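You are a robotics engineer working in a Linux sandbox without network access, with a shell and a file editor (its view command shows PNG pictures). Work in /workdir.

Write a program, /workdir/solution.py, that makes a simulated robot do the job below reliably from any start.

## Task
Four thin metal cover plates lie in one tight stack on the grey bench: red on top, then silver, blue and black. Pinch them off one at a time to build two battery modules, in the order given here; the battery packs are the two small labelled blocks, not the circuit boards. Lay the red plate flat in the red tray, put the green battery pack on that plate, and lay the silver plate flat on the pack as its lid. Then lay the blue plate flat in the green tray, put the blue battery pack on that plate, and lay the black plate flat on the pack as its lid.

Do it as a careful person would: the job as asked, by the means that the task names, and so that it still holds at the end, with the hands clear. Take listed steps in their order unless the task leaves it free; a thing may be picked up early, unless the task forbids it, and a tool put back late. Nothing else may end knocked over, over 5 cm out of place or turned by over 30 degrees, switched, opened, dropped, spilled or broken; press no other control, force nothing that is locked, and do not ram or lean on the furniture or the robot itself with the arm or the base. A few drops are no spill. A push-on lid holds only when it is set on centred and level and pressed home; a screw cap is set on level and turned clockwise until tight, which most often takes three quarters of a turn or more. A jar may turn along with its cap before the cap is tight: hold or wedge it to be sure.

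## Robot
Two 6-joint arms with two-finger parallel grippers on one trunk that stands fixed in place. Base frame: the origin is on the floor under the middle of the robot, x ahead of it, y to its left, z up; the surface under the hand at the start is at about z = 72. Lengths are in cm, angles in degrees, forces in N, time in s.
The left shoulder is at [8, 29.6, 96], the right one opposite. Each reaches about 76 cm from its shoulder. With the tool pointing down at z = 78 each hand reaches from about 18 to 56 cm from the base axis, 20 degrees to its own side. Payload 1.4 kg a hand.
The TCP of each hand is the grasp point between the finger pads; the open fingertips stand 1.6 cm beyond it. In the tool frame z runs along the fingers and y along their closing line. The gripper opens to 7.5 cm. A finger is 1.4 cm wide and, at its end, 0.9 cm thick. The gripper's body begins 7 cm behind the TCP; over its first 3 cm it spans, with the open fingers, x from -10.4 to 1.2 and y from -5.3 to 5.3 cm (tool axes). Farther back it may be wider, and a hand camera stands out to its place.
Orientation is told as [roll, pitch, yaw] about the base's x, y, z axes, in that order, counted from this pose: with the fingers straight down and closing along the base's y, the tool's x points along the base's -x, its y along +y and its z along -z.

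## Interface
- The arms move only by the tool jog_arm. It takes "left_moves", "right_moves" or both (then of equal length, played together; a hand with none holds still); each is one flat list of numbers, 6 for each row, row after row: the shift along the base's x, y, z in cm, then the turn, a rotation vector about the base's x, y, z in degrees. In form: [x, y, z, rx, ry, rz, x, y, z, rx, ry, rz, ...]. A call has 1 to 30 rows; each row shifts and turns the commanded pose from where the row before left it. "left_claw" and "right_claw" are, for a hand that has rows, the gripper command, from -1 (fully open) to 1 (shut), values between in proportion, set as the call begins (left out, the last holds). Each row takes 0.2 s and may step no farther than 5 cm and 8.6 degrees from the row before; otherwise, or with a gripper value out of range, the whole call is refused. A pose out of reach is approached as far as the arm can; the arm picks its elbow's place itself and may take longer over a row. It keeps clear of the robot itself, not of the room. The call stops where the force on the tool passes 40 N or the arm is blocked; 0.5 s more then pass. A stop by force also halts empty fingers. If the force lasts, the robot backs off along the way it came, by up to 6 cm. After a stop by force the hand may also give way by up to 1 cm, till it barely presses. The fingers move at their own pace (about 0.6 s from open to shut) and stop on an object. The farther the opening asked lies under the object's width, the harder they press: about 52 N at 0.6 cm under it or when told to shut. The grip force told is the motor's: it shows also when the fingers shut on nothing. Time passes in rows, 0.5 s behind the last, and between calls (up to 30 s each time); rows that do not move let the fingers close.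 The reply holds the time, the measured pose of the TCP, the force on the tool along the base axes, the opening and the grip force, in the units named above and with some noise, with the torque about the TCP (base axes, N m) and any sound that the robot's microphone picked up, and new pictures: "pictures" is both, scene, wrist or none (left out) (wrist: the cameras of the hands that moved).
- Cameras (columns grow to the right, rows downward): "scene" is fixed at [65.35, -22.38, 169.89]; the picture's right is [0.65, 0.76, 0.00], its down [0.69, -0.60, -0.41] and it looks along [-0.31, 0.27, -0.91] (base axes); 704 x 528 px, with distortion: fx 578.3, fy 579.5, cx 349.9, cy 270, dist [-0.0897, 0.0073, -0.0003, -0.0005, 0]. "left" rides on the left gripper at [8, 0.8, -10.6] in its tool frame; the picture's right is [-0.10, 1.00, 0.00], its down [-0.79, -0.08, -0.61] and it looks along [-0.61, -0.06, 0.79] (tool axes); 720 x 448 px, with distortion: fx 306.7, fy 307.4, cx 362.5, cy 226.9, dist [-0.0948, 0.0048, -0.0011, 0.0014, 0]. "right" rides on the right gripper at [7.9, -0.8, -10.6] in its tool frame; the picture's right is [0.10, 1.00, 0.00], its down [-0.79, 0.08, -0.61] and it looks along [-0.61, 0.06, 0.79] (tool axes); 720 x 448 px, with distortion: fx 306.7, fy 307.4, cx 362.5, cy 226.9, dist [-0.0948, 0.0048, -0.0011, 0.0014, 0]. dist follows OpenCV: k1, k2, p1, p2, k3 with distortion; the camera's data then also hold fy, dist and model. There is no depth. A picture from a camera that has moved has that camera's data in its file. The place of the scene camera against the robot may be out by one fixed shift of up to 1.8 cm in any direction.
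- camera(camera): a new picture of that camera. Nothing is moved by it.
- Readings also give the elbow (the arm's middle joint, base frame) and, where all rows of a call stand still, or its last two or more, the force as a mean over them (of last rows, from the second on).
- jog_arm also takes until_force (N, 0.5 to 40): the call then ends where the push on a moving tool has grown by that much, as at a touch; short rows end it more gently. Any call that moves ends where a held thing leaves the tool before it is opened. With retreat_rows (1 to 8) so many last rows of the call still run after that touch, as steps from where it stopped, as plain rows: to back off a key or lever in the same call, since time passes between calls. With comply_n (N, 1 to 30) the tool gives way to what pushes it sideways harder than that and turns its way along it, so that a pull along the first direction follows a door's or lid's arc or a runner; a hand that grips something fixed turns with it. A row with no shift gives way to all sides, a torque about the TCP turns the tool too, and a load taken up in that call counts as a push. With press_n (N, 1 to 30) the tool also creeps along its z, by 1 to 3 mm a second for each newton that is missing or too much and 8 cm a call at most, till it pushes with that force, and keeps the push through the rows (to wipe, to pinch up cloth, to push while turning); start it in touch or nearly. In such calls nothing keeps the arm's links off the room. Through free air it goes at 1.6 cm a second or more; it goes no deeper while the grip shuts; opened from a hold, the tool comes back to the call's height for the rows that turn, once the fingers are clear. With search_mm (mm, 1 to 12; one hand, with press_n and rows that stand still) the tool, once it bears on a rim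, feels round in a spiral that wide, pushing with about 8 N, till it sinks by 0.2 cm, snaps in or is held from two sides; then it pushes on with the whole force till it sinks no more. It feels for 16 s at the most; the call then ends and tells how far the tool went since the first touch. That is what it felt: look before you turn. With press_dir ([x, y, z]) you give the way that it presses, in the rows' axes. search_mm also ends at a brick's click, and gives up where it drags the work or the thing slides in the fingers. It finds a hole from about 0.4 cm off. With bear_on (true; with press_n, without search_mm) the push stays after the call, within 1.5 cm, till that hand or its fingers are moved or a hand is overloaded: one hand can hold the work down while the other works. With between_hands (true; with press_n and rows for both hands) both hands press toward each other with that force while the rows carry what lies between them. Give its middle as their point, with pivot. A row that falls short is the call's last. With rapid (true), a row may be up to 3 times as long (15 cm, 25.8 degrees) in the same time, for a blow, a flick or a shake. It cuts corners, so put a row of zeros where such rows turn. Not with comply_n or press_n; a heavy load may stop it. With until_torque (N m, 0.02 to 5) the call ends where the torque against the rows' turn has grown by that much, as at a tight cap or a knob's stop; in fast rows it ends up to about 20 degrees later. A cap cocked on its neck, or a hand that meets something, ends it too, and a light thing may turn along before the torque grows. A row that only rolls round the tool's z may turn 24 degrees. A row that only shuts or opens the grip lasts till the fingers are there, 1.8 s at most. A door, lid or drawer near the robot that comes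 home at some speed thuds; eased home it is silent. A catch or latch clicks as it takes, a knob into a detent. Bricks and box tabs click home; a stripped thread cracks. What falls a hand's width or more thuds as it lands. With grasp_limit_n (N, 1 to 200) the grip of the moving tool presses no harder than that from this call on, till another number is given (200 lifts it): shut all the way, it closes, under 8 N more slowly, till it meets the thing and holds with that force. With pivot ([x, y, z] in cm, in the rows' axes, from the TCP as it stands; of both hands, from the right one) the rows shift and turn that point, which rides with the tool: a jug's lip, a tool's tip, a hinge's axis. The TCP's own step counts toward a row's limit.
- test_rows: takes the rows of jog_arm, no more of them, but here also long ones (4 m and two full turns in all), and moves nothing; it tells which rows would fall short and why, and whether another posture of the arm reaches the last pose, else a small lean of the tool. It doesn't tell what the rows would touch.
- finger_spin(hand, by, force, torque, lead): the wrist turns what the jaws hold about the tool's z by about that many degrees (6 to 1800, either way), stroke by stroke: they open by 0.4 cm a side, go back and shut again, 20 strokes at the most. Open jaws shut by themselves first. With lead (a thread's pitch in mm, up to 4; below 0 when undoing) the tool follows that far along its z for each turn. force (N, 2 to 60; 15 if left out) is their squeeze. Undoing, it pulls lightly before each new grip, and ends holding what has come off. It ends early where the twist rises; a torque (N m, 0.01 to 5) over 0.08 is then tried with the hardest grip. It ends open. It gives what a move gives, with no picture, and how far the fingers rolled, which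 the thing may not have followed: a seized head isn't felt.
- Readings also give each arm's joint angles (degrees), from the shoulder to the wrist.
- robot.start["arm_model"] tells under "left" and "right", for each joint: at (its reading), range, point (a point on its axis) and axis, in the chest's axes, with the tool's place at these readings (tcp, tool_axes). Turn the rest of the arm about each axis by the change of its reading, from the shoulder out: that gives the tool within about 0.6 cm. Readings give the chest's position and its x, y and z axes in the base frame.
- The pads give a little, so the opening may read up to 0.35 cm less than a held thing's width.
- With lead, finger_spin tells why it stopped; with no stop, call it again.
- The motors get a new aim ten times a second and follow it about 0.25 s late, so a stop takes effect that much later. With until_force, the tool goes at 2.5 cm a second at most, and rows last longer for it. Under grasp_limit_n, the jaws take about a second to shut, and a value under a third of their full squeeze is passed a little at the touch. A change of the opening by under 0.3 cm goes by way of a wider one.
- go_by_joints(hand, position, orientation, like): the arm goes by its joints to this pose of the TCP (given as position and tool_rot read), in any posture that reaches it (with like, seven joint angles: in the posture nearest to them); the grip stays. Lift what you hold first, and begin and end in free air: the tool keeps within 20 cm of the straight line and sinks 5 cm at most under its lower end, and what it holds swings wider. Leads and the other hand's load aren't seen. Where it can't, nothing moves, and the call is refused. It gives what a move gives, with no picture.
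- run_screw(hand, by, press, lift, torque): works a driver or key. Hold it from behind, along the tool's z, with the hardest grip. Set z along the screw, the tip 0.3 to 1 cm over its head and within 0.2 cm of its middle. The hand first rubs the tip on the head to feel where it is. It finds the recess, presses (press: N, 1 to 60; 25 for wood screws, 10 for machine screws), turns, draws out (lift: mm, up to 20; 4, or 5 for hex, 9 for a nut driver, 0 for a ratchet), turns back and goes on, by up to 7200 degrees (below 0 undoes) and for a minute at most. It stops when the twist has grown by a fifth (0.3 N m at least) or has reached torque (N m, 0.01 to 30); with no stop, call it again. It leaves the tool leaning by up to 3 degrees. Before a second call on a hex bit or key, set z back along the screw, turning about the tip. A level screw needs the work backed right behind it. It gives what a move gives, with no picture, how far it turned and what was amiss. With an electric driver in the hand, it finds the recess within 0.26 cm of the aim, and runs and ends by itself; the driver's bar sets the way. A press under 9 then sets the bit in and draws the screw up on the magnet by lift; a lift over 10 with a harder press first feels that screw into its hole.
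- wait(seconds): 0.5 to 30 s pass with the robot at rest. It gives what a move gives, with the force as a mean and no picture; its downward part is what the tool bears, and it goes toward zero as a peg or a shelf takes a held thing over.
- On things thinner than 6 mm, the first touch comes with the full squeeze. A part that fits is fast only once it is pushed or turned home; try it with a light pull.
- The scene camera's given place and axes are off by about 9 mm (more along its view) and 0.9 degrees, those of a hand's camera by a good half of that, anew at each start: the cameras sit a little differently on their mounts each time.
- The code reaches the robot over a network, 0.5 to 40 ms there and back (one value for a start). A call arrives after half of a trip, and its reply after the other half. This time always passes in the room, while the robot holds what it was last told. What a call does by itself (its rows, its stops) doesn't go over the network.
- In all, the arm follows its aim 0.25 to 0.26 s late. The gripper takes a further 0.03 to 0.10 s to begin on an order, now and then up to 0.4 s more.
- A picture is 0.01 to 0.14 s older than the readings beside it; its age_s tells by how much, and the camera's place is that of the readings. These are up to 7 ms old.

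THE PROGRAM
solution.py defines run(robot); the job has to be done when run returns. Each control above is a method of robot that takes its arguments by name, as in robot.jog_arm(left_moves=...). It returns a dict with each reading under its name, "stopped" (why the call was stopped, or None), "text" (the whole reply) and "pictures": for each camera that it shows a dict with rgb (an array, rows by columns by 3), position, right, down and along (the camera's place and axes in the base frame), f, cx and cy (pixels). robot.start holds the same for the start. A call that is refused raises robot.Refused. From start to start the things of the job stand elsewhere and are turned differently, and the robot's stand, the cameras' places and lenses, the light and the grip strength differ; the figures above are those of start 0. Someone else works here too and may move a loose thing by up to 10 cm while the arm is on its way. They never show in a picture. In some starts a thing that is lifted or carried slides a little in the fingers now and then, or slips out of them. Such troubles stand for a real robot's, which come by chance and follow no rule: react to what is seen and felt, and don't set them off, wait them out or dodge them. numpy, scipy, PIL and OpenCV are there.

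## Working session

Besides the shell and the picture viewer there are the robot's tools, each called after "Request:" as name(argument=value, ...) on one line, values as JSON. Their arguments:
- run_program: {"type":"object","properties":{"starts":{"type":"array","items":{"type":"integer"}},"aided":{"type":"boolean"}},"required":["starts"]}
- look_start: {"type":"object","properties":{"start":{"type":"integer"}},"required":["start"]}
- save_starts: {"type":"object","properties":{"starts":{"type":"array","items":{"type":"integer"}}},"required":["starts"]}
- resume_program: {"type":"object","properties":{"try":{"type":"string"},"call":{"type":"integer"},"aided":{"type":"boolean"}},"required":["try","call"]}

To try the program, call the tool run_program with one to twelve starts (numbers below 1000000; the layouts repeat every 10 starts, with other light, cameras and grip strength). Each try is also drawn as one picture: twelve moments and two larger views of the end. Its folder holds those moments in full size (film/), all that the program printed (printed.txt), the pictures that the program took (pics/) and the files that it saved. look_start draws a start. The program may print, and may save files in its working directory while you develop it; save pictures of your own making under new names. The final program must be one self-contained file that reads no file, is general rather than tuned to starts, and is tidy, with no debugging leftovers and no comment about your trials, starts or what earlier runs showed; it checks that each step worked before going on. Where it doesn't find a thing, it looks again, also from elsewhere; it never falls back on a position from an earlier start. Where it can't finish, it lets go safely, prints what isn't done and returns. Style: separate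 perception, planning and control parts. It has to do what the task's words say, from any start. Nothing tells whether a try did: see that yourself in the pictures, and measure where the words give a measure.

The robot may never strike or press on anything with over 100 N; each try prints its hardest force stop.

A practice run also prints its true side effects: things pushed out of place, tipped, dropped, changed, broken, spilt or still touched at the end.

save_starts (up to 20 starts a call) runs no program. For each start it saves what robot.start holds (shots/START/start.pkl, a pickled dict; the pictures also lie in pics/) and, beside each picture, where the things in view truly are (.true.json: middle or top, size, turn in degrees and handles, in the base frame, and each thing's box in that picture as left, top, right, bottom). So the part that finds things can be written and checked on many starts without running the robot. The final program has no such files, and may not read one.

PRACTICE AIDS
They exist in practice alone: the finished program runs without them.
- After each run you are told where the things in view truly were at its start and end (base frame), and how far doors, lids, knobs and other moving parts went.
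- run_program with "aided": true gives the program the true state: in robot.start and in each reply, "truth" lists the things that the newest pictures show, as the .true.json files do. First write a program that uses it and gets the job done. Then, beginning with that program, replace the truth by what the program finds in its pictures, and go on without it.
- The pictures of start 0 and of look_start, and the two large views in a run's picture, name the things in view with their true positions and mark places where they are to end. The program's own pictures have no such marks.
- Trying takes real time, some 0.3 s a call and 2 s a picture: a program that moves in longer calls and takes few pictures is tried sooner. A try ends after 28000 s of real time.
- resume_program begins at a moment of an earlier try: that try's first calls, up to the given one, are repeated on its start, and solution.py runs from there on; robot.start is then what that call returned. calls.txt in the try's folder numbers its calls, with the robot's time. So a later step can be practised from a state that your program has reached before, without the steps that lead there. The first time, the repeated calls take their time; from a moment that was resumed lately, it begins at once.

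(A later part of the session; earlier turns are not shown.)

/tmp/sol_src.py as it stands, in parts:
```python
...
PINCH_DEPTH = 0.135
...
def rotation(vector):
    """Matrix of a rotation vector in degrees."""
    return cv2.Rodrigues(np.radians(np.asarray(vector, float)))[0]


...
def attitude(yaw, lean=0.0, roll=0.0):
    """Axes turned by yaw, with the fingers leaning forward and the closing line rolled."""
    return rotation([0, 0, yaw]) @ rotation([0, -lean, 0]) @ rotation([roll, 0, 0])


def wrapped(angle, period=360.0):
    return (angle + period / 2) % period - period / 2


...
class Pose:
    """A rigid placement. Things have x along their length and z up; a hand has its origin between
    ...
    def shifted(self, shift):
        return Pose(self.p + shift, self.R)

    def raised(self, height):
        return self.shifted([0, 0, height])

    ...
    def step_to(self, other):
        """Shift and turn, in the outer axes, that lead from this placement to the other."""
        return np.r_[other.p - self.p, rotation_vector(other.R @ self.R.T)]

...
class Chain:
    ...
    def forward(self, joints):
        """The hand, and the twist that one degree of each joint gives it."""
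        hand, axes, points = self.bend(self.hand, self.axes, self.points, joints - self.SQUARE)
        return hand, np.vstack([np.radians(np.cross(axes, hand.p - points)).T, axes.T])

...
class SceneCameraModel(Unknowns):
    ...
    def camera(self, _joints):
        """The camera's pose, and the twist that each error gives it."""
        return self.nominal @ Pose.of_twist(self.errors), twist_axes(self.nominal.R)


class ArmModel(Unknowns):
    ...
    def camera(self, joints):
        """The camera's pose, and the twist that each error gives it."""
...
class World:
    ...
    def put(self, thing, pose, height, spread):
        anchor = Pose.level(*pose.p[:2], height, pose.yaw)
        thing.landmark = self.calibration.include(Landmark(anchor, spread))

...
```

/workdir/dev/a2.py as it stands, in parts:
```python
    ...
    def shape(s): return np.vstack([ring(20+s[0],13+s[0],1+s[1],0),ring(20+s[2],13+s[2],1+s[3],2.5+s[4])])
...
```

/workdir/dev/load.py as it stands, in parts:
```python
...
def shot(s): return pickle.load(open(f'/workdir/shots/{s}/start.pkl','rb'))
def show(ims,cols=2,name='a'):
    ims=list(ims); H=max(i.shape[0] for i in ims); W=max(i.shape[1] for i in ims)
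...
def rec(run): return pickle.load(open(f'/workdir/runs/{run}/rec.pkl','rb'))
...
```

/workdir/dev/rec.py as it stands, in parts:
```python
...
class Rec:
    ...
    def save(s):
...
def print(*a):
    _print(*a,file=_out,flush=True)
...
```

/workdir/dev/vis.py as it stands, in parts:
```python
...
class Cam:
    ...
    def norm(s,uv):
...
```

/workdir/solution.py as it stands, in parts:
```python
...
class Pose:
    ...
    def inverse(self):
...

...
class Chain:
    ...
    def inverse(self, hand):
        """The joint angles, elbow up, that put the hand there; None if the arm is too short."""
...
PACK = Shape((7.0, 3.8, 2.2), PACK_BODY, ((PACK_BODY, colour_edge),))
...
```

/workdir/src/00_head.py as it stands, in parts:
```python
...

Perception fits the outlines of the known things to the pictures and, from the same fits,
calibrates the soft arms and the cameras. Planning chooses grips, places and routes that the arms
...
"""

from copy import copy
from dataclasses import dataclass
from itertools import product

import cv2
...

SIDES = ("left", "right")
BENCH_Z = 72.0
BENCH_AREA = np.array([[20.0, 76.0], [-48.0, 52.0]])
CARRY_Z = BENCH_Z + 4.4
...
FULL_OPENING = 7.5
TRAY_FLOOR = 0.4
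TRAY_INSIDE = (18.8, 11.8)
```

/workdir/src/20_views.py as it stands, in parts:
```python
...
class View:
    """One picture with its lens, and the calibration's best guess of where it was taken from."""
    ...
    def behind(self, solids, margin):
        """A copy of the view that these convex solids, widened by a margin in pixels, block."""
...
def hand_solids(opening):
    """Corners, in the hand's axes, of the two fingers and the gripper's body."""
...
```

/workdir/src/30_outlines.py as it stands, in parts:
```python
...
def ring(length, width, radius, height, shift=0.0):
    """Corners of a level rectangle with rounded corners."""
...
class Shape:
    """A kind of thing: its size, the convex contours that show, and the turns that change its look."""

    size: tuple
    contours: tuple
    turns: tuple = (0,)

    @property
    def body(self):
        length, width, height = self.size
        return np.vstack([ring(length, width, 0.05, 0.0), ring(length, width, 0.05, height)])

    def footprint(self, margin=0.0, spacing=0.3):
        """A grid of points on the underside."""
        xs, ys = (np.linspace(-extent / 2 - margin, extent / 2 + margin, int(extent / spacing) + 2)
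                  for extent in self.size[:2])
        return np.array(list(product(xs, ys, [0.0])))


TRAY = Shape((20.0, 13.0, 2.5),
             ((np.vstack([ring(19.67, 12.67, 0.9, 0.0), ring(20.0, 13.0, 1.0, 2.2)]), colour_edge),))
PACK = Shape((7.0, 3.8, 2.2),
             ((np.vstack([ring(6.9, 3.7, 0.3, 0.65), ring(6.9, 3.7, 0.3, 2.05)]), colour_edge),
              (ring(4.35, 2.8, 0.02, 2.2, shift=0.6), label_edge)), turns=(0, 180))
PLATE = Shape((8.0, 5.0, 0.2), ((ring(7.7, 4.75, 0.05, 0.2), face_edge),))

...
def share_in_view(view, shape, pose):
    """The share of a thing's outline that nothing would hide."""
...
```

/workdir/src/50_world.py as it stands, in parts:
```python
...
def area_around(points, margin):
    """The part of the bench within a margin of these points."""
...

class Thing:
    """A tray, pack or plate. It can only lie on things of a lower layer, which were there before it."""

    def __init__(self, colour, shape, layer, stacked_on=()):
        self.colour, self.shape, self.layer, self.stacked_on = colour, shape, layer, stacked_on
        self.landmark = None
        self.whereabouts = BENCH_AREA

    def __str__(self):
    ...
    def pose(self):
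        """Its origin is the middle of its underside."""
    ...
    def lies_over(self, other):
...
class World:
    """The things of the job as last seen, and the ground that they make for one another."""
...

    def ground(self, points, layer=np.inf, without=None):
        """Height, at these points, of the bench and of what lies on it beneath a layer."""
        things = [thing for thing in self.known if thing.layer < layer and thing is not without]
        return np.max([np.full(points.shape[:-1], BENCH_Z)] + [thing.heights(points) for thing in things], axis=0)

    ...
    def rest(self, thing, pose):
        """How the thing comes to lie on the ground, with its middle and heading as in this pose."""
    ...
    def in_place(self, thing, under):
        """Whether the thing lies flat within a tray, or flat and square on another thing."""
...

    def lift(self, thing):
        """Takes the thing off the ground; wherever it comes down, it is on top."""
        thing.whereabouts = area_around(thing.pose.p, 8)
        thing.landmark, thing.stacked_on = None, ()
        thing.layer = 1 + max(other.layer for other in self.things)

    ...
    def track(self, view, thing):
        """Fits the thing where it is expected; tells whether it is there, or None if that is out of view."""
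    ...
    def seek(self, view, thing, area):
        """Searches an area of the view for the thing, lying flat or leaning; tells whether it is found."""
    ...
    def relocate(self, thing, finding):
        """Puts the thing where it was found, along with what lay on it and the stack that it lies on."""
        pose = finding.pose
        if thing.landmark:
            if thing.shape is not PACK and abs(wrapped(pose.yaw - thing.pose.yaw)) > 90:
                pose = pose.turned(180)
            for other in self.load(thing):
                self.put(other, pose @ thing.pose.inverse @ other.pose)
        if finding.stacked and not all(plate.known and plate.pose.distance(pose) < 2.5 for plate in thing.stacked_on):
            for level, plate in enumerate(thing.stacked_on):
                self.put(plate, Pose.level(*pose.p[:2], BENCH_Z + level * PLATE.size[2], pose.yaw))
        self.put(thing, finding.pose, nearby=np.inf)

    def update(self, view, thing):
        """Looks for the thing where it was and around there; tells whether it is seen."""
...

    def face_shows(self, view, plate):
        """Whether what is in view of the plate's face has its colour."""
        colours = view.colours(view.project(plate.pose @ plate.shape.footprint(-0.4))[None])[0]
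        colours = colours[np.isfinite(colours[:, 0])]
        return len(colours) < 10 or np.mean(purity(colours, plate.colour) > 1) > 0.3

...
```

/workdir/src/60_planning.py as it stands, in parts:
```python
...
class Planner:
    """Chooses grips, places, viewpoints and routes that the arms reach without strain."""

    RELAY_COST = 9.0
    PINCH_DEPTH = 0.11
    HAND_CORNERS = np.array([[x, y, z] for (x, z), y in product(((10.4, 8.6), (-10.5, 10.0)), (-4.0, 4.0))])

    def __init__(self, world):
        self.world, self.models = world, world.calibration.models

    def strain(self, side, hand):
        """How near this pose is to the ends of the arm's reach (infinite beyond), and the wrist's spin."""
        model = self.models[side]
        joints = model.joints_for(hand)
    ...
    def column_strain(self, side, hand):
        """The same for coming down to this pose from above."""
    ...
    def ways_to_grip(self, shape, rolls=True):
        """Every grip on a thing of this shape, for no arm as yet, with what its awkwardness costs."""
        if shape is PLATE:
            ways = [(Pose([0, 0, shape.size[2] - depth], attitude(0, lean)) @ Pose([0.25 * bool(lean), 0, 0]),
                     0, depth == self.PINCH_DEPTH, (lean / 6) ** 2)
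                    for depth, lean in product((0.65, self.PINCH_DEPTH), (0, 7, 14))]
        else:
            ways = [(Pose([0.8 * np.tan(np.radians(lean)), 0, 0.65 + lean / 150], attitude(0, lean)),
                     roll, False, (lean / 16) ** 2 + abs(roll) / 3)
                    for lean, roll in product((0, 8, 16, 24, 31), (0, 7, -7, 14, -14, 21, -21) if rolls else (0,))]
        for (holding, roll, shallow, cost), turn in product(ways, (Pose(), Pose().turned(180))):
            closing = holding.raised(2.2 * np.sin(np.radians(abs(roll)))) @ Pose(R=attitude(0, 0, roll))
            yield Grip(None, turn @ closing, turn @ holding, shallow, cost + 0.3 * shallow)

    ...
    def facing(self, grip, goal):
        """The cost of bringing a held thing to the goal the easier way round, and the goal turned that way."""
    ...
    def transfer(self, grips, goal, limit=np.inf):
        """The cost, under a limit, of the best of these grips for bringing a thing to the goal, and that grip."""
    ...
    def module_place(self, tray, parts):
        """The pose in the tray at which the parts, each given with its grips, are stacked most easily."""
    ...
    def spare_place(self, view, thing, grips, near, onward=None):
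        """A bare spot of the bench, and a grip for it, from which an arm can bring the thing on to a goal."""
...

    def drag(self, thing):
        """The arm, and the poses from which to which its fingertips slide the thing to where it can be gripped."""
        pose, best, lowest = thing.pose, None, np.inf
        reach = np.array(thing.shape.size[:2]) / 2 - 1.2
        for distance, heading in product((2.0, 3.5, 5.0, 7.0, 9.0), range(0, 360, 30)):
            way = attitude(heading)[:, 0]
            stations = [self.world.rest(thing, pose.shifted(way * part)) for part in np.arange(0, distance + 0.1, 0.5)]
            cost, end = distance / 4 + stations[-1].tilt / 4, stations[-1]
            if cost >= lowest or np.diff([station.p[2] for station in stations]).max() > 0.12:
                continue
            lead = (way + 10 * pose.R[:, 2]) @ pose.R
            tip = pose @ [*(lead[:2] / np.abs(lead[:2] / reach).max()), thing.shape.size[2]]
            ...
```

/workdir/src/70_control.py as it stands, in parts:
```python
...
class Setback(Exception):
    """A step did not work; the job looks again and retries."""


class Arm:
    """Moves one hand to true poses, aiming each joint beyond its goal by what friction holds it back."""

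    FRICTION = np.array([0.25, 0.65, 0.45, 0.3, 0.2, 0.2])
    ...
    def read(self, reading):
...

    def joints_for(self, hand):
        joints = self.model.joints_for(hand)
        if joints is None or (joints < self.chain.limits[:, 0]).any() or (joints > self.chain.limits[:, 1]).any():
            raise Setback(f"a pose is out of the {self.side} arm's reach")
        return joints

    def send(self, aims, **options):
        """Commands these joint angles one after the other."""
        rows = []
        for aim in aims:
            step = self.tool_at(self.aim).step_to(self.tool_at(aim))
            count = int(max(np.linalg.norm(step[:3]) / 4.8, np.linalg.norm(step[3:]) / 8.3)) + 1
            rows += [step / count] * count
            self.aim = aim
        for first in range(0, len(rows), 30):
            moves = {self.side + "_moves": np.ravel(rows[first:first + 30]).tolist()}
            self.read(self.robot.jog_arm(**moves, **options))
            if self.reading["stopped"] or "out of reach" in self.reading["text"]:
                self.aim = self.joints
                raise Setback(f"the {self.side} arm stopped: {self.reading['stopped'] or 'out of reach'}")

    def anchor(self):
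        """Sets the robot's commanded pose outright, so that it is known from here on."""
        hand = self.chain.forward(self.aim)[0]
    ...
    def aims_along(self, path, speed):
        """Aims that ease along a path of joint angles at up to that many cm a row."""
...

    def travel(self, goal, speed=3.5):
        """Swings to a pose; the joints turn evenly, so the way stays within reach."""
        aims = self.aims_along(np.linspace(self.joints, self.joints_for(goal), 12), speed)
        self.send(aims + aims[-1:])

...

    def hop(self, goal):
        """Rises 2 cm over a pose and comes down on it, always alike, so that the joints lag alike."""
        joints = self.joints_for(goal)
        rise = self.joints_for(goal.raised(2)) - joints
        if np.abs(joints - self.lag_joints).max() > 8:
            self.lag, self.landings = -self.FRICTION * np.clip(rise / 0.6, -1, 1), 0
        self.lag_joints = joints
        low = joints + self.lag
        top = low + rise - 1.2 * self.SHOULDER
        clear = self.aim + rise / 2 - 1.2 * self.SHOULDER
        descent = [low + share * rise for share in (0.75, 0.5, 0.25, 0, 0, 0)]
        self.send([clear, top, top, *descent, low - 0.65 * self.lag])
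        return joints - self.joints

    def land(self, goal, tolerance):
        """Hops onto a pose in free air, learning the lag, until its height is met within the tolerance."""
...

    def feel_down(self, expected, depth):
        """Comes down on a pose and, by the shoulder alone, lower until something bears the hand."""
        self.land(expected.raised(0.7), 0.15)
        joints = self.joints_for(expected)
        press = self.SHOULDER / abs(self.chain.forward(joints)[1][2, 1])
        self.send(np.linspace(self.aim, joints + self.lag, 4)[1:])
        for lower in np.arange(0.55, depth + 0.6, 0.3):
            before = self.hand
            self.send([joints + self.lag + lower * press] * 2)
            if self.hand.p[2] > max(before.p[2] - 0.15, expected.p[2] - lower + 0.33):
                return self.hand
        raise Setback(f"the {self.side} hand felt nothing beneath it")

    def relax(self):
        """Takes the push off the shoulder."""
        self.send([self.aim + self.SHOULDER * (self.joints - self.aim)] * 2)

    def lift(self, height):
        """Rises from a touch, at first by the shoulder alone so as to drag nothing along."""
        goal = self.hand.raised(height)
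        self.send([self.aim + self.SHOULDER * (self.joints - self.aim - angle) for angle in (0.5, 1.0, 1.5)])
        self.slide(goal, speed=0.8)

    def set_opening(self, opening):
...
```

```bash
cd /workdir; python3 - <<'E'
import pickle
r=pickle.load(open('runs/012_start3/rec.pkl','rb'))
for n,k,o in r['log']:
    if n=='camera': print(list(o.keys())); break
for n,k,o in r['log']:
    if o.get('stopped'): print(n,o['stopped'],'|',o['text'][:300]); 
t=[(n,len(k.get('right_moves',k.get('left_moves',[])))//6,o.get('time_s')) for n,k,o in r['log'][:30]]
print(t)
E
python3 - <<'E'
import re
p='/workdir/src/00_head.py'; s=open(p).read()
s=s.replace("from dataclasses import dataclass","from dataclasses import dataclass, replace")
open(p,'w').write(s)
p='/workdir/src/30_outlines.py'; s=open(p).read()
s=s.replace('''    """A kind of thing: its size, the convex contours that show, and the turns that change its look."""

    size: tuple
    contours: tuple
''','''    """A kind of thing: the convex contours that show, the turns that change its look, and how wide
    the fingers open for it."""

    name: str
    size: tuple
    contours: tuple
    opening: float = FULL_OPENING
''')
s=s.replace('''TRAY = Shape((20.0''','''TRAY = Shape("tray", (20.0''').replace('''PACK = Shape((7.0''','''PACK = Shape("pack", (7.0''').replace('''label_edge)), turns=(0, 180))''','''label_edge)), opening=6.4, turns=(0, 180))''').replace('''PLATE = Shape((8.0, 5.0, 0.2), ((ring(7.7, 4.75, 0.05, 0.2), face_edge),))''','''PLATE = Shape("plate", (8.0, 5.0, 0.2), ((ring(7.7, 4.75, 0.05, 0.2), face_edge),), opening=6.2)''')
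open(p,'w').write(s)
p='/workdir/src/60_planning.py'; s=open(p).read()
s=s[:s.index('    def drag(self, thing):')]+'''    def drag(self, thing):
        """The arm, its fingertips' pose on the thing, and the shift that slides the thing to where it can be gripped."""
        pose, (length, width, height) = thing.pose, thing.shape.size
        best, lowest = None, np.inf
        for distance, heading in product((2.0, 3.5, 5.0, 7.0, 9.0), range(0, 360, 30)):
            way = attitude(heading)[:, 0]
            if distance / 4 >= lowest:
                break
            stations = [self.world.rest(thing, pose.shifted(way * part)) for part in np.arange(0, distance + 0.1, 0.5)]
            cost, end = distance / 4 + stations[-1].tilt / 4, stations[-1]
            if cost >= lowest or np.diff([station.p[2] for station in stations]).max() > 0.12:
                continue
            grips = self.grips(thing, end, rolls=False)
            lead = (way @ pose.R - 10 * pose.R[2])[:2] * (1 if thing.shape is PLATE else -1)
            spot = np.r_[lead / np.abs(lead / [length / 2 - 1.3, width / 2 - 1.3]).max(), height]
            shift = end @ spot - pose @ spot
            for side, lean, yaw in product(SIDES, (0, 15, 30), range(0, 360, 30) if grips else ()):
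                hand = Pose(pose @ spot, attitude(yaw, lean))
                strain = max(self.column_strain(side, hand)[0], self.column_strain(side, hand.shifted(shift))[0])
                total = cost + grips[0].cost / 3 + strain + lean / 15
                if total < lowest:
                    best, lowest = (side, pose.inverse @ hand, shift), total
        return best

    def heading(self, side, point):
        """The yaw at which the arm reaches straight out to this point."""
        x, y, _ = point - self.models[side].shoulder.p
        return np.degrees(np.arctan2(y, x))

    def viewpoint(self, side, point, height, turn=0.0, lean=0.0):
        """A pose at that height, turned and leaning about as asked, from which the camera sees the point."""
        for ahead, extra, swing in product((0, 4, 8, 12, 18, 24), (0, 15), (0, 20, -20, 45, -45, 90, -90)):
            level = Pose.level(*point[:2], BENCH_Z + height, self.heading(side, point) + turn + swing)
            hand = level @ Pose([4 - ahead, 0, 0], attitude(0, lean + extra))
            if self.strain(side, hand)[0] < 1.5:
                return hand
        return None

    def sweep(self, area):
        """Arms and poses from which the hands' cameras see an area bit by bit, its middle first."""
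        xs, ys = (np.linspace(low, high, 2 * int((high - low) / step) + 3)[1::2]
                  for (low, high), step in zip(area, (10, 18)))
        points = sorted(product(xs, ys), key=lambda point: np.linalg.norm(point - area.mean(1)))
        for turn, (x, y) in product((0, 70), points):
            side = "left" if y > 0 else "right"
            hand = self.viewpoint(side, np.array([x, y, BENCH_Z]), 13, turn * np.sign(y))
            if hand:
                yield side, hand

    def standoff(self, side, hand, origin):
        """A pose beside this one, on the way from an origin if it can be, from which a load hides nothing under it."""
        shifts = attitude(hand.yaw) @ np.transpose([[1.5, 6.5, 0], [1.5, -6.5, 0], [-1, 7, 0], [-1, -7, 0], [5, 0, 0]])
        return min((hand.shifted(shift) for shift in shifts.T),
                   key=lambda pose: self.strain(side, pose)[0] + pose.distance(origin) / 4)

    def route(self, side, start, end, shunned=()):
        """Joint angles along an even way between two postures, bowed away from some points if it can be."""
        model, shares = self.models[side], np.linspace(0, 1, 13)
        plain = np.linspace(start, end, len(shares))
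        hands = [model.hand(joints) for joints in plain]
        heights = np.linspace(hands[0].p[2], hands[-1].p[2], len(shares))
        chord = hands[-1].p - hands[0].p
        best, lowest = plain, np.inf
        for bow in (0, 0.1, -0.1, 0.2, -0.2, 0.3, -0.3):
            bowed = [Pose([*(hand.p[:2] + bow * np.sin(np.pi * share) * chord[1::-1] * [1, -1]), height], hand.R)
                     for hand, share, height in zip(hands, shares, heights)][1:-1]
            nearness = sum(max(0, 9 - hand.distance(Pose(point))) ** 2 for hand, point in product(bowed, shunned))
            if nearness + 40 * abs(bow) < lowest:
                path = [model.joints_for(hand) for hand in bowed]
                if all(joints is not None and 25 < joints[2] < 153 for joints in path):
                    best, lowest = [start, *path, end], nearness + 40 * abs(bow)
        return best
'''
open(p,'w').write(s)

p='/workdir/src/70_control.py'; s=open(p).read()
a=s.index('    def travel(self'); b=s.index('    def hop(self')
s=s[:a]+'''    def follow(self, path):
        """Swings along a path of joint angles."""
        aims = self.aims_along(path, speed=4.5)
        self.send(aims + aims[-1:])

    def line(self, start, goal):
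        """Joint angles along the straight line between two poses."""
        step = start.step_to(goal)
        return [self.joints_for(Pose(start.p + share * step[:3], rotation(share * step[3:]) @ start.R))
                for share in np.linspace(0, 1, 6)]

    def slide(self, *goals):
        """Goes through poses along straight lines, the last at a gentler pace."""
        aims = []
        for start, goal in zip((self.hand, *goals), goals):
            aims += self.aims_along(self.line(start, goal), speed=1.2 if goal is goals[-1] else 2.5)
        self.send(aims + aims[-1:])

'''+s[b:]
a=s.index('    def feel_down(self'); b=s.index('    def relax(self')
s=s[:a]+'''    def feel_down(self):
        """Lowers the hand, by the shoulder alone, until something bears it."""
        step = 0.55 * self.SHOULDER / abs(self.chain.forward(self.joints)[1][2, 1])
        for _ in range(4):
            before = self.hand
            self.send([self.aim + step] * 2)
            if self.hand.p[2] > before.p[2] - 0.15:
                return
        raise Setback(f"the {self.side} hand felt nothing beneath it")

    def rub(self, shift):
        """Moves the hand by this shift while the shoulder bears down on it."""
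        aims = self.aims_along(self.line(self.hand, self.hand.shifted(shift)), speed=0.5)
        self.send([aim + 0.9 * self.SHOULDER for aim in aims + aims[-1:]])

'''+s[b:]
s=s.replace('''        self.send([self.aim + self.SHOULDER * (self.joints - self.aim - angle) for angle in (0.5, 1.0, 1.5)])
        self.slide(goal, speed=0.8)
''','''        self.send([self.aim + self.SHOULDER * (self.joints - self.aim - angle) for angle in (0.5, 1.0, 1.5)])
        self.slide(goal)
''')
s=s.replace('''    def joints_for(self, hand):
        joints = self.model''','''    @property
    def holds(self):
        return self.squeeze > 4 and self.opening > 1.5

    def joints_for(self, hand):
        joints = self.model''')
open(p,'w').write(s)
E
cat > src/80_handling.py <<'E'


@dataclass
class Load:
    """What a hand holds, how, and where it came from."""

    thing: Thing
    grip: Grip
    origin: Pose


class Worker:
    """Looks at things, takes them and sets them down, with one arm at a time."""

    PARKED = {"left": Pose.level(30, 48, BENCH_Z + 18, 30), "right": Pose.level(30, -48, BENCH_Z + 18, -30)}
    FEELING_OPENING = 4.4

    def __init__(self, robot, world, planner):
        self.robot, self.world, self.planner = robot, world, planner
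        self.arms = {side: Arm(robot, world.calibration.models[side]) for side in SIDES}
        self.tip_errors = {side: [] for side in SIDES}
        self.arm = self.load = None

    def get_ready(self):
        """Parks both arms."""
        for arm in self.arms.values():
            self.arm = arm
            self.park()
            arm.anchor()

    def go(self, side, hand):
        """Brings a hand there over the top of all things, with the other arm out of the way."""
        arm = self.arms[side]
        if self.arm is not arm:
            self.park()
        self.arm = arm
        if arm.hand.p[2] < CARRY_Z - 0.6:
            arm.lift(CARRY_Z + 1 - arm.hand.p[2])
        shunned = [thing.pose.p for thing in self.world.known if self.load and thing.shape is not TRAY]
        arm.follow(self.planner.route(side, arm.joints, arm.joints_for(hand), shunned))

    def park(self):
        if self.arm:
            self.go(self.arm.side, self.PARKED[self.arm.side])
            self.arm = None

    def survey(self):
        """The scene camera's view, with both arms out of it."""
        self.park()
        view = View("scene", self.robot.camera(camera="scene")["pictures"]["scene"])
        self.world.calibration.place(view)
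        return view

    def look(self):
        """The working hand's view, made true by the trays in it."""
        arm = self.arm
        reply = self.robot.camera(camera=arm.side)
        arm.read(reply)
        view = View(arm.side, reply["pictures"][arm.side], arm.joints)
        self.world.calibration.place(view)
        solids = hand_solids(arm.opening)
        if self.load:
            self.check_hold()
            solids.append(self.load.grip.holding.inverse @ self.load.thing.shape.body)
        view = view.behind([arm.hand @ solid for solid in solids], 7)
        self.world.watch_trays(view, arm.hand)
        return view

    def check_hold(self):
        if not self.arm.holds:
            raise Setback(f"{self.load.thing} slipped out of the fingers")

    def sight(self, thing):
        """Brings the thing's pose up to date; tells whether it is as it was thought to be."""
        before = thing.pose
        if not self.world.update(self.look(), thing):
            thing.whereabouts = area_around(before.p, 11)
            raise Setback(f"{thing} is not where it was")
        change = before.step_to(thing.pose)
        return np.linalg.norm(change[:3]) < 1.5 and np.linalg.norm(change[3:]) < 10

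    def expect(self, thing):
        if not self.sight(thing):
            raise Setback(f"{thing} has moved")

    def tip_error(self):
        """By how much the hand is taken to be higher than it is, as far as it has been felt."""
        return np.median(self.tip_errors[self.arm.side] or [0.1])

    def approach(self, thing, side, offset, opening):
        """Comes down, looking, to just over a pose in the thing's axes."""
        hand = thing.pose @ offset
        self.go(side, hand.raised(max(CARRY_Z + 1.5 - hand.p[2], 3.5)))
        self.arm.set_opening(opening)
        self.expect(thing)
        self.arm.slide((thing.pose @ offset).raised(2.5))
        self.expect(thing)

    def feel_face(self, plate, touching):
        """The pose, near this one in the plate's axes, at which both fingertips just touch its face."""
        arm, half = self.arm, self.FEELING_OPENING / 2
        arm.set_opening(2 * half)
        touches, error = {}, self.tip_error()

        def error_of(finger):
            return (arm.model.hand(touches[finger]) @ [0, finger, 0] - plate.pose @ touching.p)[2]

        for finger in (-half, half, -half):
            if finger in touches and abs(error_of(-half) - self.tip_error()) < 0.15:
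                break
            hand = (plate.pose @ touching @ Pose([0, -0.4 * finger, 0])).raised(error)
            arm.slide(hand.raised(1.2), hand.raised(0.1))
            arm.feel_down()
            touches[finger] = arm.joints
            error = error_of(finger)
            arm.lift(1.2)
        arm.set_opening(plate.shape.opening)
        self.expect(plate)
        low, high = error_of(-half), error_of(half)
        if abs(high - low) > 0.25:
            raise Setback(f"{plate} does not feel level")
        self.tip_errors[arm.side].append((low + high) / 2)
        roll = Pose(R=attitude(0, 0, np.degrees((high - low) / (2 * half))))
        return (plate.pose @ touching @ roll).raised((low + high) / 2)

    def pinch(self, plate, grip):
        """Closes the fingers on the edges of a plate, above whatever it lies on."""
        arm, stacked = self.arm, self.world.plate_under(plate)
        face = self.feel_face(plate, grip.closing.raised(PINCH_DEPTH))
        arm.land(face.raised(-PINCH_DEPTH - (0 if stacked else 0.03)), tolerance=0.03)
        arm.set_opening(plate.shape.size[1] - 0.3)
        depth = face.p[2] - arm.hand.p[2]
        return depth > 0.04 and (depth < 0.19 or not stacked)

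    def clasp(self, thing, grip):
        """Closes the fingers on the sides of a thing that leaves room for them."""
        self.arm.slide((thing.pose @ grip.closing).raised(self.tip_error()))
        self.arm.set_opening(thing.shape.size[1] - 0.5)
        return abs(self.arm.opening - thing.shape.size[1]) < 0.45

    def take(self, thing, grip):
        """Grips the thing and lifts it, and it alone, to the carrying height."""
        self.approach(thing, grip.side, grip.closing, thing.shape.opening)
        arm, under = self.arm, self.world.plate_under(thing)
        if not (self.pinch(thing, grip) if grip.shallow else self.clasp(thing, grip)) or not arm.holds:
            raise Setback(f"the fingers did not close well on {thing}")
        origin = thing.pose
        along, _, up = origin.inverse @ arm.hand.p - grip.closing.p
        self.load = Load(thing, replace(grip, holding=grip.holding.shifted([along, 0, up]), spin=arm.joints[5]), origin)
        self.world.lift(thing)
        arm.lift(max(CARRY_Z - origin.p[2], 1.5) + 4 * np.sin(np.radians(origin.tilt)))
        if under and grip.shallow and not self.world.face_shows(self.look(), under):
            raise Setback(f"{under} did not stay behind")

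    def over(self, goal):
        """The hand's poses with the load at the carrying height over a goal, and at that goal."""
        cost, goal = self.planner.facing(self.load.grip, goal)
        if np.isinf(cost):
            raise Setback(f"the place for {self.load.thing} is out of reach")
        hand = goal @ self.load.grip.holding
        return hand.raised(max(CARRY_Z - goal.p[2], 1.5)), hand

    def carry(self, under, offset):
        """Brings the load up to its place on another thing, following that if it has been moved."""
        for _ in range(3):
            hand, side = self.over(under.pose @ offset)[0], self.arm.side
            self.go(side, hand if under.shape is TRAY else self.planner.standoff(side, hand, self.arm.hand))
            if self.sight(under):
                return
        raise Setback(f"{under} does not stay put")

    def set_down(self, goal):
        """Lowers the load at a goal until it is borne, lets go, and looks how it lies."""
        arm, thing = self.arm, self.load.thing
        above, hand = self.over(goal)
        if above.distance(arm.hand) > 9 or abs(wrapped(above.yaw - arm.hand.yaw)) > 20:
            self.go(arm.side, above)
        arm.slide(above, hand.raised(0.1))
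        arm.feel_down()
        self.check_hold()
        arm.relax()
        self.let_go()
        self.world.put(thing, goal.shifted(hand.step_to(arm.hand)[:3] * [1, 1, 0]))
        arm.lift(4.5)
        self.sight(thing)

    def let_go(self):
        self.arm.set_opening(self.load.thing.shape.size[1] + 1.2)
        self.load = None

    def drag(self, thing):
        """Slides the thing, by the fingertips on its top, to where it can be gripped."""
        plan = self.planner.drag(thing)
        if plan is None:
            raise Setback(f"there is no way to take {thing}")
        side, offset, shift = plan
        self.approach(thing, side, offset, 0.6)
        self.arm.slide((thing.pose @ offset).raised(self.tip_error() + 0.2))
        self.arm.feel_down()
        thing.whereabouts = area_around(thing.pose.p + shift, 4)
        self.arm.rub(shift)
        self.arm.lift(5)

    def recover(self):
        """Frees the hand after a setback: a load goes back whence it came, a lost one is noted."""
        arm, load = self.arm, self.load
        if load and arm.holds:
            try:
                self.set_down(load.origin)
            except Setback as setback:
                print(setback)
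        if self.load:
            load.thing.whereabouts = area_around([arm.hand.p, arm.held_at], 6)
            self.let_go()
        elif arm and arm.holds:
            arm.set_opening(min(arm.opening + 1.2, FULL_OPENING))
E
cat > src/90_job.py <<'E'


# ---------------------------------------------------------------------------
# The job
# ---------------------------------------------------------------------------

class Job:
    """Works on the first step that is not done, again and again, until all are seen to be done."""

    ATTEMPTS = 70
    CALIBRATION_LOOKS = ((14, -75, 0), (11, -30, 25), (11, 0, 0), (9, 45, 0), (9, 90, 0))

    def __init__(self, robot):
        self.world = World(robot.start)
        self.planner = Planner(self.world)
        self.worker = Worker(robot, self.world, self.planner)
        trays, packs, plates = self.world.trays, self.world.packs, self.world.plates
        self.modules = [(trays["red"], plates["red"], packs["green"], plates["silver"]),
                        (trays["green"], plates["blue"], packs["blue"], plates["black"])]
        self.steps = [step for module in self.modules for step in zip(module[1:], module)]
        self.uncalibrated = list(SIDES)

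    def open_steps(self):
        return [(thing, under) for thing, under in self.steps
                if not (thing.known and under.known and self.world.in_place(thing, under))]

    def calibrate(self, side):
        """Looks at the tray on the arm's side from several postures."""
        sign = 1 if side == "left" else -1
        tray = max(self.world.trays.values(), key=lambda tray: sign * tray.pose.p[1])
        for height, turn, lean in self.CALIBRATION_LOOKS:
            hand = self.planner.viewpoint(side, tray.pose.p, height, sign * turn, lean)
            if hand and tray.known:
                self.worker.go(side, hand)
                self.worker.look()
        if tray.known:
            self.uncalibrated.remove(side)

    def confirm(self, thing):
        """Looks at the thing from close by; it counts as lost if it does not show."""
        side = "left" if thing.pose.p[1] > 0 else "right"
        for turn in (0, 60, -60):
            hand = self.planner.viewpoint(side, thing.pose.p, 9, turn)
            if hand:
                self.worker.go(side, hand)
                if self.world.update(self.worker.look(), thing):
                    return True
        thing.whereabouts = area_around(thing.pose.p, 11)
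        return False

    def searches(self, area):
        """Views, and the areas to search in them: first where a thing is likeliest, then everywhere."""
        for part in (BENCH_AREA,) if area is BENCH_AREA else (area, BENCH_AREA):
            if part is BENCH_AREA:
                yield self.worker.survey(), part
            for side, hand in self.planner.sweep(part):
                self.worker.go(side, hand)
                self.worker.arm.set_opening(FULL_OPENING)
                yield self.worker.look(), overlap(part, area_around(hand.p, 20))

    def find(self, thing):
        if not any(self.world.seek(view, thing, area) and self.confirm(thing)
                   for view, area in self.searches(thing.whereabouts)):
            raise Lost(f"{thing} is nowhere to be seen")

    def set_aside(self, thing, grips, onward=None):
        """Lays the thing on a bare spot of the bench: out of the way, or within reach of a goal."""
        near = thing.pose.p if onward is None else (thing.pose.p + onward.p) / 2
        spot, grip = self.planner.spare_place(self.worker.survey(), thing, grips, near, onward)
        if spot is None:
            raise Setback(f"there is no spare place for {thing}")
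        self.worker.take(thing, grip)
        self.worker.set_down(spot)

    def place_on(self, under, thing, grips):
        """Where the thing belongs, in the axes of what is to bear it."""
        if under.shape is not TRAY:
            return Pose().raised(under.shape.size[2])
        later = next(module[2:] for module in self.modules if module[0] is under)
        parts = [(thing, grips)] + [(part, self.planner.grips(part, part.pose)) for part in later if part.known]
        place = self.planner.module_place(under, parts)
        if place is None:
            raise Setback(f"there is no room in {under}")
        return under.pose.inverse @ place

    def work_on(self, thing, under):
        """Makes one move toward laying the thing on the other."""
        in_the_way = [other for other in self.world.load(thing) + self.world.load(under) if other is not thing]
        moved = max(in_the_way, key=lambda other: other.layer, default=thing)
        grips = self.planner.grips(moved, moved.pose)
        if not grips:
            return self.worker.drag(moved)
        if in_the_way:
            return self.set_aside(moved, grips)
        offset = self.place_on(under, thing, grips)
        grip = self.planner.transfer(grips, under.pose @ offset, self.planner.RELAY_COST + grips[0].cost)[1]
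        if grip is None:
            return self.set_aside(thing, grips, under.pose @ offset)
        self.worker.take(thing, grip)
        self.worker.carry(under, offset)
        if self.open_steps()[0] != (thing, under):
            raise Setback(f"{under} has been disturbed")
        return self.worker.set_down(under.pose @ offset)

    def advance(self):
        """Does the next thing that there is to do; tells whether the job is seen to be done."""
        lost = [thing for thing in [*self.world.trays.values(), *(step[0] for step in self.steps)] if not thing.known]
        if self.uncalibrated and not any(thing.shape is TRAY for thing in lost):
            self.calibrate(self.uncalibrated[0])
        elif lost:
            self.find(lost[0])
        elif self.open_steps():
            self.work_on(*self.open_steps()[0])
        else:
            return all([self.confirm(module[-1]) for module in self.modules]) and not self.open_steps()
        return False

    def begin(self):
        self.worker.get_ready()
        view = self.worker.survey()
        for thing in [*self.world.trays.values(), *self.world.packs.values(), self.world.plates["red"]]:
            self.world.seek(view, thing, BENCH_AREA)

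    def run(self):
        self.begin()
        for _ in range(self.ATTEMPTS):
            try:
                self.worker.recover()
                if self.advance():
                    break
            except Setback as setback:
                print(setback)
            except Lost as loss:
                print(loss)
                break
        self.worker.recover()
        self.worker.park()
        for thing, under in self.open_steps():
            print(f"Not done: {thing} on {under}.")


def run(robot):
    Job(robot).run()
E
```

```text
['stopped', 'text', 'taken', 'truth']
[('jog_arm', 15, 3.7), ('go_by_joints', 0, 4.4), ('jog_arm', 25, 10.0), ('go_by_joints', 0, 10.7), ('camera', 0, None), ('jog_arm', 30, 18.9), ('jog_arm', 2, 19.8), ('camera', 0, None), ('jog_arm', 14, 23.3), ('camera', 0, None), ('jog_arm', 9, 25.9), ('camera', 0, None), ('jog_arm', 22, 31.1), ('camera', 0, None), ('jog_arm', 13, 34.5), ('camera', 0, None), ('jog_arm', 1, 35.5), ('jog_arm', 30, 42.1), ('jog_arm', 3, 43.3), ('camera', 0, None), ('jog_arm', 8, 45.7), ('camera', 0, None), ('jog_arm', 10, 48.5), ('jog_arm', 10, 51.1), ('jog_arm', 10, 53.6), ('jog_arm', 10, 56.2), ('jog_arm', 3, 57.3), ('jog_arm', 2, 58.3), ('jog_arm', 3, 59.4), ('jog_arm', 4, 60.8)]
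```

```bash
cd /workdir; python3 - <<'E'
import pickle,glob
for f in sorted(glob.glob('runs/*/rec.pkl')):
    r=pickle.load(open(f,'rb'))
    for i,(n,k,o) in enumerate(r['log']):
        if o.get('stopped'): print(f,i,n,o['stopped'],'|',o['right_opening'],o['right_grasp_force'],o['left_opening'],o['left_grasp_force'])
E
grep -c . runs/012_start3/out.txt; ls runs/012_start3 runs/012_start3/film; tail -3 runs/012_start3/calls.txt
```

```text
runs/005_start1/rec.pkl 52 jog_arm stopped in row 19 (right hand): the held thing left the tool; the commanded pose is now the measured one | 4.64 0.0 7.5 0.1
runs/006_start3/rec.pkl 168 jog_arm stopped in row 1 (right hand): the held thing left the tool; the commanded pose is now the measured one | 4.76 0.0 6.52 0.1
runs/010_start3/rec.pkl 74 jog_arm stopped in row 4 (right hand): the held thing left the tool; the commanded pose is now the measured one | 4.63 0.1 7.51 0.1
runs/011_start2/rec.pkl 169 jog_arm stopped in row 8 (right hand): the held thing left the tool; the commanded pose is now the measured one | 4.76 0.1 7.48 0.2
runs/011_start3/rec.pkl 72 jog_arm stopped in row 8 (right hand): the held thing left the tool; the commanded pose is now the measured one | 4.73 0.0 7.51 0.1
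runs/012_start1/rec.pkl 170 jog_arm stopped in row 10 (right hand): the held thing left the tool; the commanded pose is now the measured one | 4.81 0.1 7.5 0.1
runs/012_start1/rec.pkl 234 jog_arm stopped in row 10 (left hand): the held thing left the tool; the commanded pose is now the measured one | 6.2 0.0 3.26 0.1
runs/012_start5/rec.pkl 112 jog_arm stopped in row 9 (right hand): the held thing left the tool; the commanded pose is now the measured one | 4.83 0.1 7.49 0.1
runs/012_start5/rec.pkl 131 jog_arm stopped in row 9 (right hand): the held thing left the tool; the commanded pose is now the measured one | 4.64 0.1 7.49 0.1
runs/012_start8/rec.pkl 43 jog_arm stopped in row 8 (right hand): the held thing left the tool; the commanded pose is now the measured one | 4.76 0.1 7.5 0.1
runs/012_start8/rec.pkl 81 jog_arm stopped in row 9 (right hand): the held thing left the tool; the commanded pose is now the measured one | 4.64 0.0 7.5 0.1
runs/012_start8/rec.pkl 99 jog_arm stopped in row 8 (right hand): the held thing left the tool; the commanded pose is now the measured one | 4.79 1.0 7.5 0.0
24
runs/012_start3:
calls.txt
film
film.png
out.txt
pics
printed.txt
rec.pkl
solution.py

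runs/012_start3/film:
00_0s.png
01_26s.png
02_54s.png
03_78s.png
04_99s.png
05_128s.png
06_173s.png
07_218s.png
08_272s.png
09_340s.png
10_422s.png
11_509s.png
255 503.9 s jog_arm
256 506.5 s jog_arm
257 509.1 s jog_arm
```

```bash
cd /workdir; python3 - <<'E'
def sub(p,*pairs):
    p='/workdir/src/'+p; s=open(p).read()
    for a,b in zip(pairs[::2],pairs[1::2]):
        assert s.count(a)==1,(p,a,s.count(a)); s=s.replace(a,b)
    open(p,'w').write(s)
open('/workdir/dev/ed.py','w').write('''def sub(p,*pairs):
    p='/workdir/src/'+p; s=open(p).read()
    for a,b in zip(pairs[::2],pairs[1::2]):
        assert s.count(a)==1,(p,a,s.count(a)); s=s.replace(a,b)
    open(p,'w').write(s)
def between(p,a,b,new):
    p='/workdir/src/'+p; s=open(p).read()
    assert s.count(a)==1,(p,a,s.count(a)); i=s.index(a); j=s.index(b,i+1) if b else len(s)
    open(p,'w').write(s[:i]+new+s[j:])
''')
sub('00_head.py','TRAY_FLOOR = 0.4','PINCH_DEPTH = 0.11\nTRAY_FLOOR = 0.4')
sub('60_planning.py','    PINCH_DEPTH = 0.11\n','','depth == self.PINCH_DEPTH','depth == PINCH_DEPTH','(0.65, self.PINCH_DEPTH)','(0.65, PINCH_DEPTH)')
sub('70_control.py','''    """A step did not work; the job looks again and retries."""
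''','''    """A step did not work; the job looks again and retries."""


class Lost(Exception):
    """A thing was not found, so the job cannot go on."""
''','''            moves = {self.side + "_moves": np.ravel(rows[first:first + 30]).tolist()}
            self.read(self.robot.jog_arm(**moves, **options))
''','''            moves, held = {self.side + "_moves": np.ravel(rows[first:first + 30]).tolist()}, self.holds
            self.read(self.robot.jog_arm(**moves, **options))
''','''or 'out of reach'}")
''','''or 'out of reach'}")
            if held and not self.holds and not options:
                raise Setback(f"the {self.side} hand lost its load")
''')
sub('80_handling.py','''        reply = self.robot.camera(camera=arm.side)
        arm.read(reply)
        view = View(arm.side, reply["pictures"][arm.side], arm.joints)
''','''        view = View(arm.side, self.robot.camera(camera=arm.side)["pictures"][arm.side], arm.joints)
''','''            self.check_hold()
            solids''','''            solids''','''    def check_hold(self):
        if not self.arm.holds:
            raise Setback(f"{self.load.thing} slipped out of the fingers")

''','','''        self.check_hold()
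''','','area_around([arm.hand.p, arm.held_at], 6)','area_around(arm.hand.p, 9.5)',
'elif arm and arm.holds:','elif arm and arm.hand.p[2] < CARRY_Z - 0.6:')
sub('50_world.py','''class Thing:''','''def overlap(first, second):
    return np.clip(first.T, *second.T).T


class Thing:''','''    def ground(self''','''    def plate_under(self, thing):
        """The topmost plate that the thing lies on, if any."""
        return max((plate for plate in self.plates.values() if plate.known and thing.lies_over(plate)),
                   key=lambda plate: plate.layer, default=None)

    def ground(self''','''        thing.whereabouts = area_around(thing.pose.p, 8)
''','''        self.stack_up([plate for plate in thing.stacked_on if plate.known and thing.lies_over(plate)], thing.pose)
        thing.whereabouts = area_around(thing.pose.p, 8)
''','''    def lift(self, thing):''','''    def stack_up(self, plates, pose):
        """Takes the plates to lie on one another on the bench, square beneath this pose."""
        for level, plate in enumerate(plates):
            self.put(plate, Pose.level(*pose.p[:2], BENCH_Z + level * PLATE.size[2], pose.yaw))

    def lift(self, thing):''','''            for level, plate in enumerate(thing.stacked_on):
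                self.put(plate, Pose.level(*pose.p[:2], BENCH_Z + level * PLATE.size[2], pose.yaw))
''','''            self.stack_up(thing.stacked_on, pose)
''','''    def face_shows(self''','''    def watch_trays(self, view, hand):
        """Updates the trays near the hand; one that should be in plain view but is not counts as lost."""
        for tray in self.trays.values():
            if tray.known and tray.pose.distance(hand) < 24 and self.track(view, tray) is False:
                in_plain_view = share_in_view(view, TRAY, tray.pose) > 0.6
                if not self.seek(view, tray, area_around(tray.pose.p, 13)) and in_plain_view:
                    tray.whereabouts = area_around(tray.pose.p, 11)

    def face_shows(self''')
E
cat > dev/hook.py <<'E'


# ---- dev hooks ----
def _truth_of(rec,thing,pose):
    key={'tray':'tray','pack':'battery pack','plate':'plate'}[thing.shape.name]
    c=[t for t in (rec.truth or []) if key in t['name'] and 'yaw' in t]
    if not c: return ''
    mid=pose@[0,0,thing.shape.size[2]/2]; t=min(c,key=lambda t:np.linalg.norm((t['centre']-mid)*[1,1,3]))
    return 'err %s yaw %.0f tilt %.0f/%.0f'%(mid-t['centre'],wrapped(pose.yaw-t['yaw']-90*(thing.shape is PACK),180),pose.tilt,t['tilt'])
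def _wrap(cls,name,after=None,before=None):
    f=getattr(cls,name)
    def g(self,*a,**k):
        if before: before(self,*a,**k)
        t=_time.process_time(); r=f(self,*a,**k)
        if after: after(self,r,_time.process_time()-t,*a,**k)
        return r
    setattr(cls,name,g)
R=None; LAST={}
def _keep(w,view,dt):
    arm=w.arm if view.camera!='scene' else None
    R.views.append(dict(n=R.n,cam=view.camera,pic=R.pic,joints=view.joints,opening=arm.opening if arm else None,pose=view.pose.twist,doubt=view.doubt,hand=arm.hand.twist if arm else None,hidden=cv2.imencode('.png',view.hidden)[1],
        held=str(w.load.thing) if w.load else None,things={str(t):(t.pose.twist,t.layer,len(t.stacked_on)) for t in w.world.known},truth=R.truth))
    print('  look v%d %s n%d t%.0f cpu %.1f'%(len(R.views)-1,view.camera,R.n,R.t,dt))
_wrap(Worker,'look',_keep); _wrap(Worker,'survey',_keep)
_fo=fit_outline
def fit_outline(*a):
    LAST['s']=_fo(*a); return LAST['s']
def _tr(w,r,dt,view,thing):
    s=LAST.get('s')
    if r is None and thing.shape is TRAY: return
    if r and thing.shape is TRAY and s.support>.8: return
    print('    track',thing,r,'vis %.2f sup %.2f sur %.0f'%(s.visible,s.support,s.surprise) if s and r is not None else '',_truth_of(R,thing,thing.pose))
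_wrap(World,'track',_tr)
def _bf(w,r,dt,*a): LAST['f']=r
_wrap(World,'best_fit',_bf)
def _sk(w,r,dt,view,thing,area):
    f=LAST['f']; print('    seek',thing,r,'cpu %.1f'%dt,'merit %.2f vis %.2f at %s'%(f.merit,f.sighting.visible,f.pose.p) if f else '',_truth_of(R,thing,thing.pose) if r else '')
_wrap(World,'seek',_sk)
_wrap(Worker,'take',before=lambda w,t,g:print(' TAKE',t,'n%d t%.0f'%(R.n,R.t),g.side,'shallow' if g.shallow else 'deep','cost %.1f'%g.cost,g.closing.twist))
_wrap(Worker,'drag',before=lambda w,t:print('DRAG',t,'n%d t%.0f'%(R.n,R.t),t.pose.twist))
_wrap(Planner,'drag',lambda p,r,dt,t:print('  dragplan cpu %.1f'%dt,r and (r[0],r[1].twist,r[2])))
_wrap(Job,'set_aside',before=lambda j,t,g,o=None:print('ASIDE',t,o is not None))
_wrap(Job,'find',before=lambda j,t:print(' FIND',t,'n%d'%R.n,t.whereabouts.ravel()))
_wrap(Planner,'module_place',lambda p,r,dt,tray,parts:print('  module cpu %.1f'%dt,r and (tray.pose.inverse@r).twist))
def _ff(w,r,dt,plate,touching): LAST['face']=r; print('  felt %.2f'%w.tip_errors[w.arm.side][-1],((plate.pose@touching).inverse@r).twist)
_wrap(Worker,'feel_face',_ff)
_wrap(Worker,'pinch',lambda w,r,dt,p,g:print('  pinch',r,'n%d t%.0f'%(R.n,R.t),(LAST['face'].inverse@w.arm.hand).twist,w.arm.opening,w.arm.squeeze))
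_wrap(Worker,'clasp',lambda w,r,dt,p,g:print('  clasp',r,'n%d t%.0f'%(R.n,R.t),((p.pose@g.closing).inverse@w.arm.hand).twist,w.arm.opening,w.arm.squeeze))
def _sd(w,goal): LAST['goal']=goal; LAST['thing']=w.load.thing; LAST['hand']=w.over(goal)[1]
_wrap(Worker,'set_down',lambda w,r,dt,goal:print('  RESULT',LAST['thing'],(goal.inverse@LAST['thing'].pose).twist),_sd)
_wrap(Worker,'let_go',before=lambda w:print('  let go n%d t%.0f'%(R.n,R.t),(LAST['hand'].inverse@w.arm.hand).twist if 'hand' in LAST else ''))
def run(robot):
    global R
    R=Rec(robot)
    try: Job(R).run()
    finally:
        R.save(); print('end n%d t%.0f cpu %.0f'%(R.n,R.t,_time.process_time()))
E
cat > build.sh <<'E'
#!/bin/bash
cd /workdir; cat src/[0-9]*.py "$@" > solution.py; python3 -m py_compile solution.py && echo built
E
chmod +x build.sh; ./build.sh dev/rec.py dev/hook.py
cat > dev/t1.py <<'E'
exec(open('/workdir/dev/load.py').read())
import time
for s in range(20):
    st=shot(s); W=World(st); v=View('scene',st['pictures']['scene']); W.calibration.place(v)
    T=json.load(open(f'/workdir/shots/{s}/pics/000_scene.true.json'))['things']; out=[]; t0=time.process_time()
    for t in [*W.trays.values(),*W.packs.values(),W.plates['red']]:
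        fs=[]; bf=World.best_fit
        W.best_fit=lambda *a:(fs.append(bf(W,*a)),fs[-1])[1]
        ok=W.seek(v,t,BENCH_AREA)
        if ok:
            c=min((x for x in T if t.shape.name in x['name']),key=lambda x:np.linalg.norm(x['centre']-t.pose.p))
            out.append('%s %.2f d%.1f y%.0f'%(t.colour[0]+t.shape.name[:2],fs[-1].merit,np.linalg.norm((c['centre']-t.pose.p)[:2]),wrapped(t.pose.yaw-c['yaw']-90*(t.shape is PACK),180)))
        else: out.append('%s NO %s'%(t,fs[-1] and '%.2f'%fs[-1].merit))
    print(s,' | '.join(out),'%.1fs'%(time.process_time()-t0))
E
python3 dev/t1.py
```

```text
built
0 rtr 1.00 d1.4 y-0 | gtr 1.00 d1.6 y-0 | gpa 1.00 d1.5 y-0 | bpa 0.97 d1.5 y-1 | rpl 1.05 d1.8 y-0 10.5s
1 rtr 1.00 d1.2 y-0 | gtr 0.76 d1.1 y-0 | gpa 1.00 d1.3 y-1 | bpa 1.00 d1.2 y-0 | rpl 1.03 d1.0 y-0 12.0s
2 rtr 0.84 d2.7 y0 | gtr 1.00 d2.6 y0 | the green pack NO 0.39 | bpa 0.97 d2.7 y0 | rpl 1.05 d2.6 y0 18.4s
3 the red tray NO 0.50 | gtr 0.90 d2.2 y0 | the green pack NO 0.61 | bpa 1.00 d2.4 y-0 | rpl 1.05 d2.6 y0 19.3s
4 rtr 1.00 d1.6 y0 | gtr 1.00 d1.2 y0 | gpa 0.62 d1.7 y-1 | bpa 0.97 d1.6 y-0 | rpl 1.05 d1.2 y-0 21.2s
5 rtr 1.00 d1.8 y-0 | gtr 1.00 d1.9 y-0 | gpa 0.95 d1.9 y1 | bpa 0.71 d1.9 y-1 | rpl 1.05 d1.8 y-1 20.6s
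6 rtr 1.00 d2.4 y0 | gtr 1.00 d1.9 y0 | gpa 1.00 d2.1 y-0 | bpa 0.99 d1.7 y1 | rpl 1.05 d1.7 y0 13.5s
7 rtr 1.00 d1.5 y1 | gtr 1.00 d1.4 y1 | gpa 0.99 d1.7 y1 | bpa 1.00 d1.7 y1 | rpl 0.97 d0.8 y1 11.0s
8 rtr 1.00 d2.6 y0 | gtr 1.00 d2.5 y0 | gpa 0.79 d2.5 y-1 | bpa 0.95 d2.6 y0 | rpl 1.05 d2.3 y-0 12.9s
9 rtr 1.00 d2.4 y-0 | gtr 0.69 d2.3 y-1 | gpa 0.99 d2.4 y-0 | bpa 1.00 d2.5 y-1 | rpl 1.05 d2.1 y-1 8.9s
10 rtr 1.00 d0.4 y0 | gtr 0.80 d0.3 y-0 | gpa 1.00 d0.4 y-0 | bpa 1.00 d0.5 y-0 | rpl 1.05 d0.2 y-0 9.0s
11 rtr 0.70 d2.4 y1 | gtr 0.80 d2.5 y1 | gpa 1.00 d1.8 y1 | bpa 1.00 d1.8 y1 | rpl 0.84 d2.4 y1 9.1s
12 rtr 0.92 d1.1 y1 | gtr 1.00 d1.1 y1 | gpa 0.73 d1.3 y1 | bpa 0.97 d1.5 y1 | rpl 1.05 d1.2 y1 13.9s
13 the red tray NO 0.60 | gtr 0.72 d1.8 y-1 | gpa 0.78 d2.6 y-1 | bpa 0.99 d2.6 y-2 | rpl 1.05 d1.4 y-2 15.9s
14 rtr 0.73 d0.8 y0 | gtr 0.81 d0.7 y0 | gpa 1.00 d0.6 y0 | bpa 1.00 d0.6 y-0 | rpl 1.05 d0.7 y0 10.2s
15 rtr 0.90 d0.9 y0 | gtr 1.00 d0.9 y0 | gpa 1.00 d1.1 y1 | bpa 0.96 d0.9 y-0 | rpl 1.05 d0.7 y0 13.5s
16 rtr 1.00 d1.7 y-1 | gtr 1.00 d2.1 y-1 | gpa 1.00 d1.8 y-1 | bpa 0.99 d1.5 y-1 | rpl 1.05 d2.2 y-1 12.6s
17 rtr 0.88 d1.4 y-0 | the green tray NO 0.11 | the green pack NO 0.37 | bpa 1.00 d1.3 y1 | rpl 1.05 d1.2 y0 14.1s
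18 rtr 1.00 d0.2 y0 | gtr 1.00 d0.3 y1 | the green pack NO 0.42 | bpa 0.94 d0.1 y1 | rpl 1.05 d0.5 y0 18.1s
19 rtr 1.00 d1.2 y-0 | gtr 0.67 d1.3 y-1 | gpa 0.99 d1.3 y-0 | bpa 1.00 d1.1 y-1 | rpl 1.05 d1.2 y-1 10.4s
```

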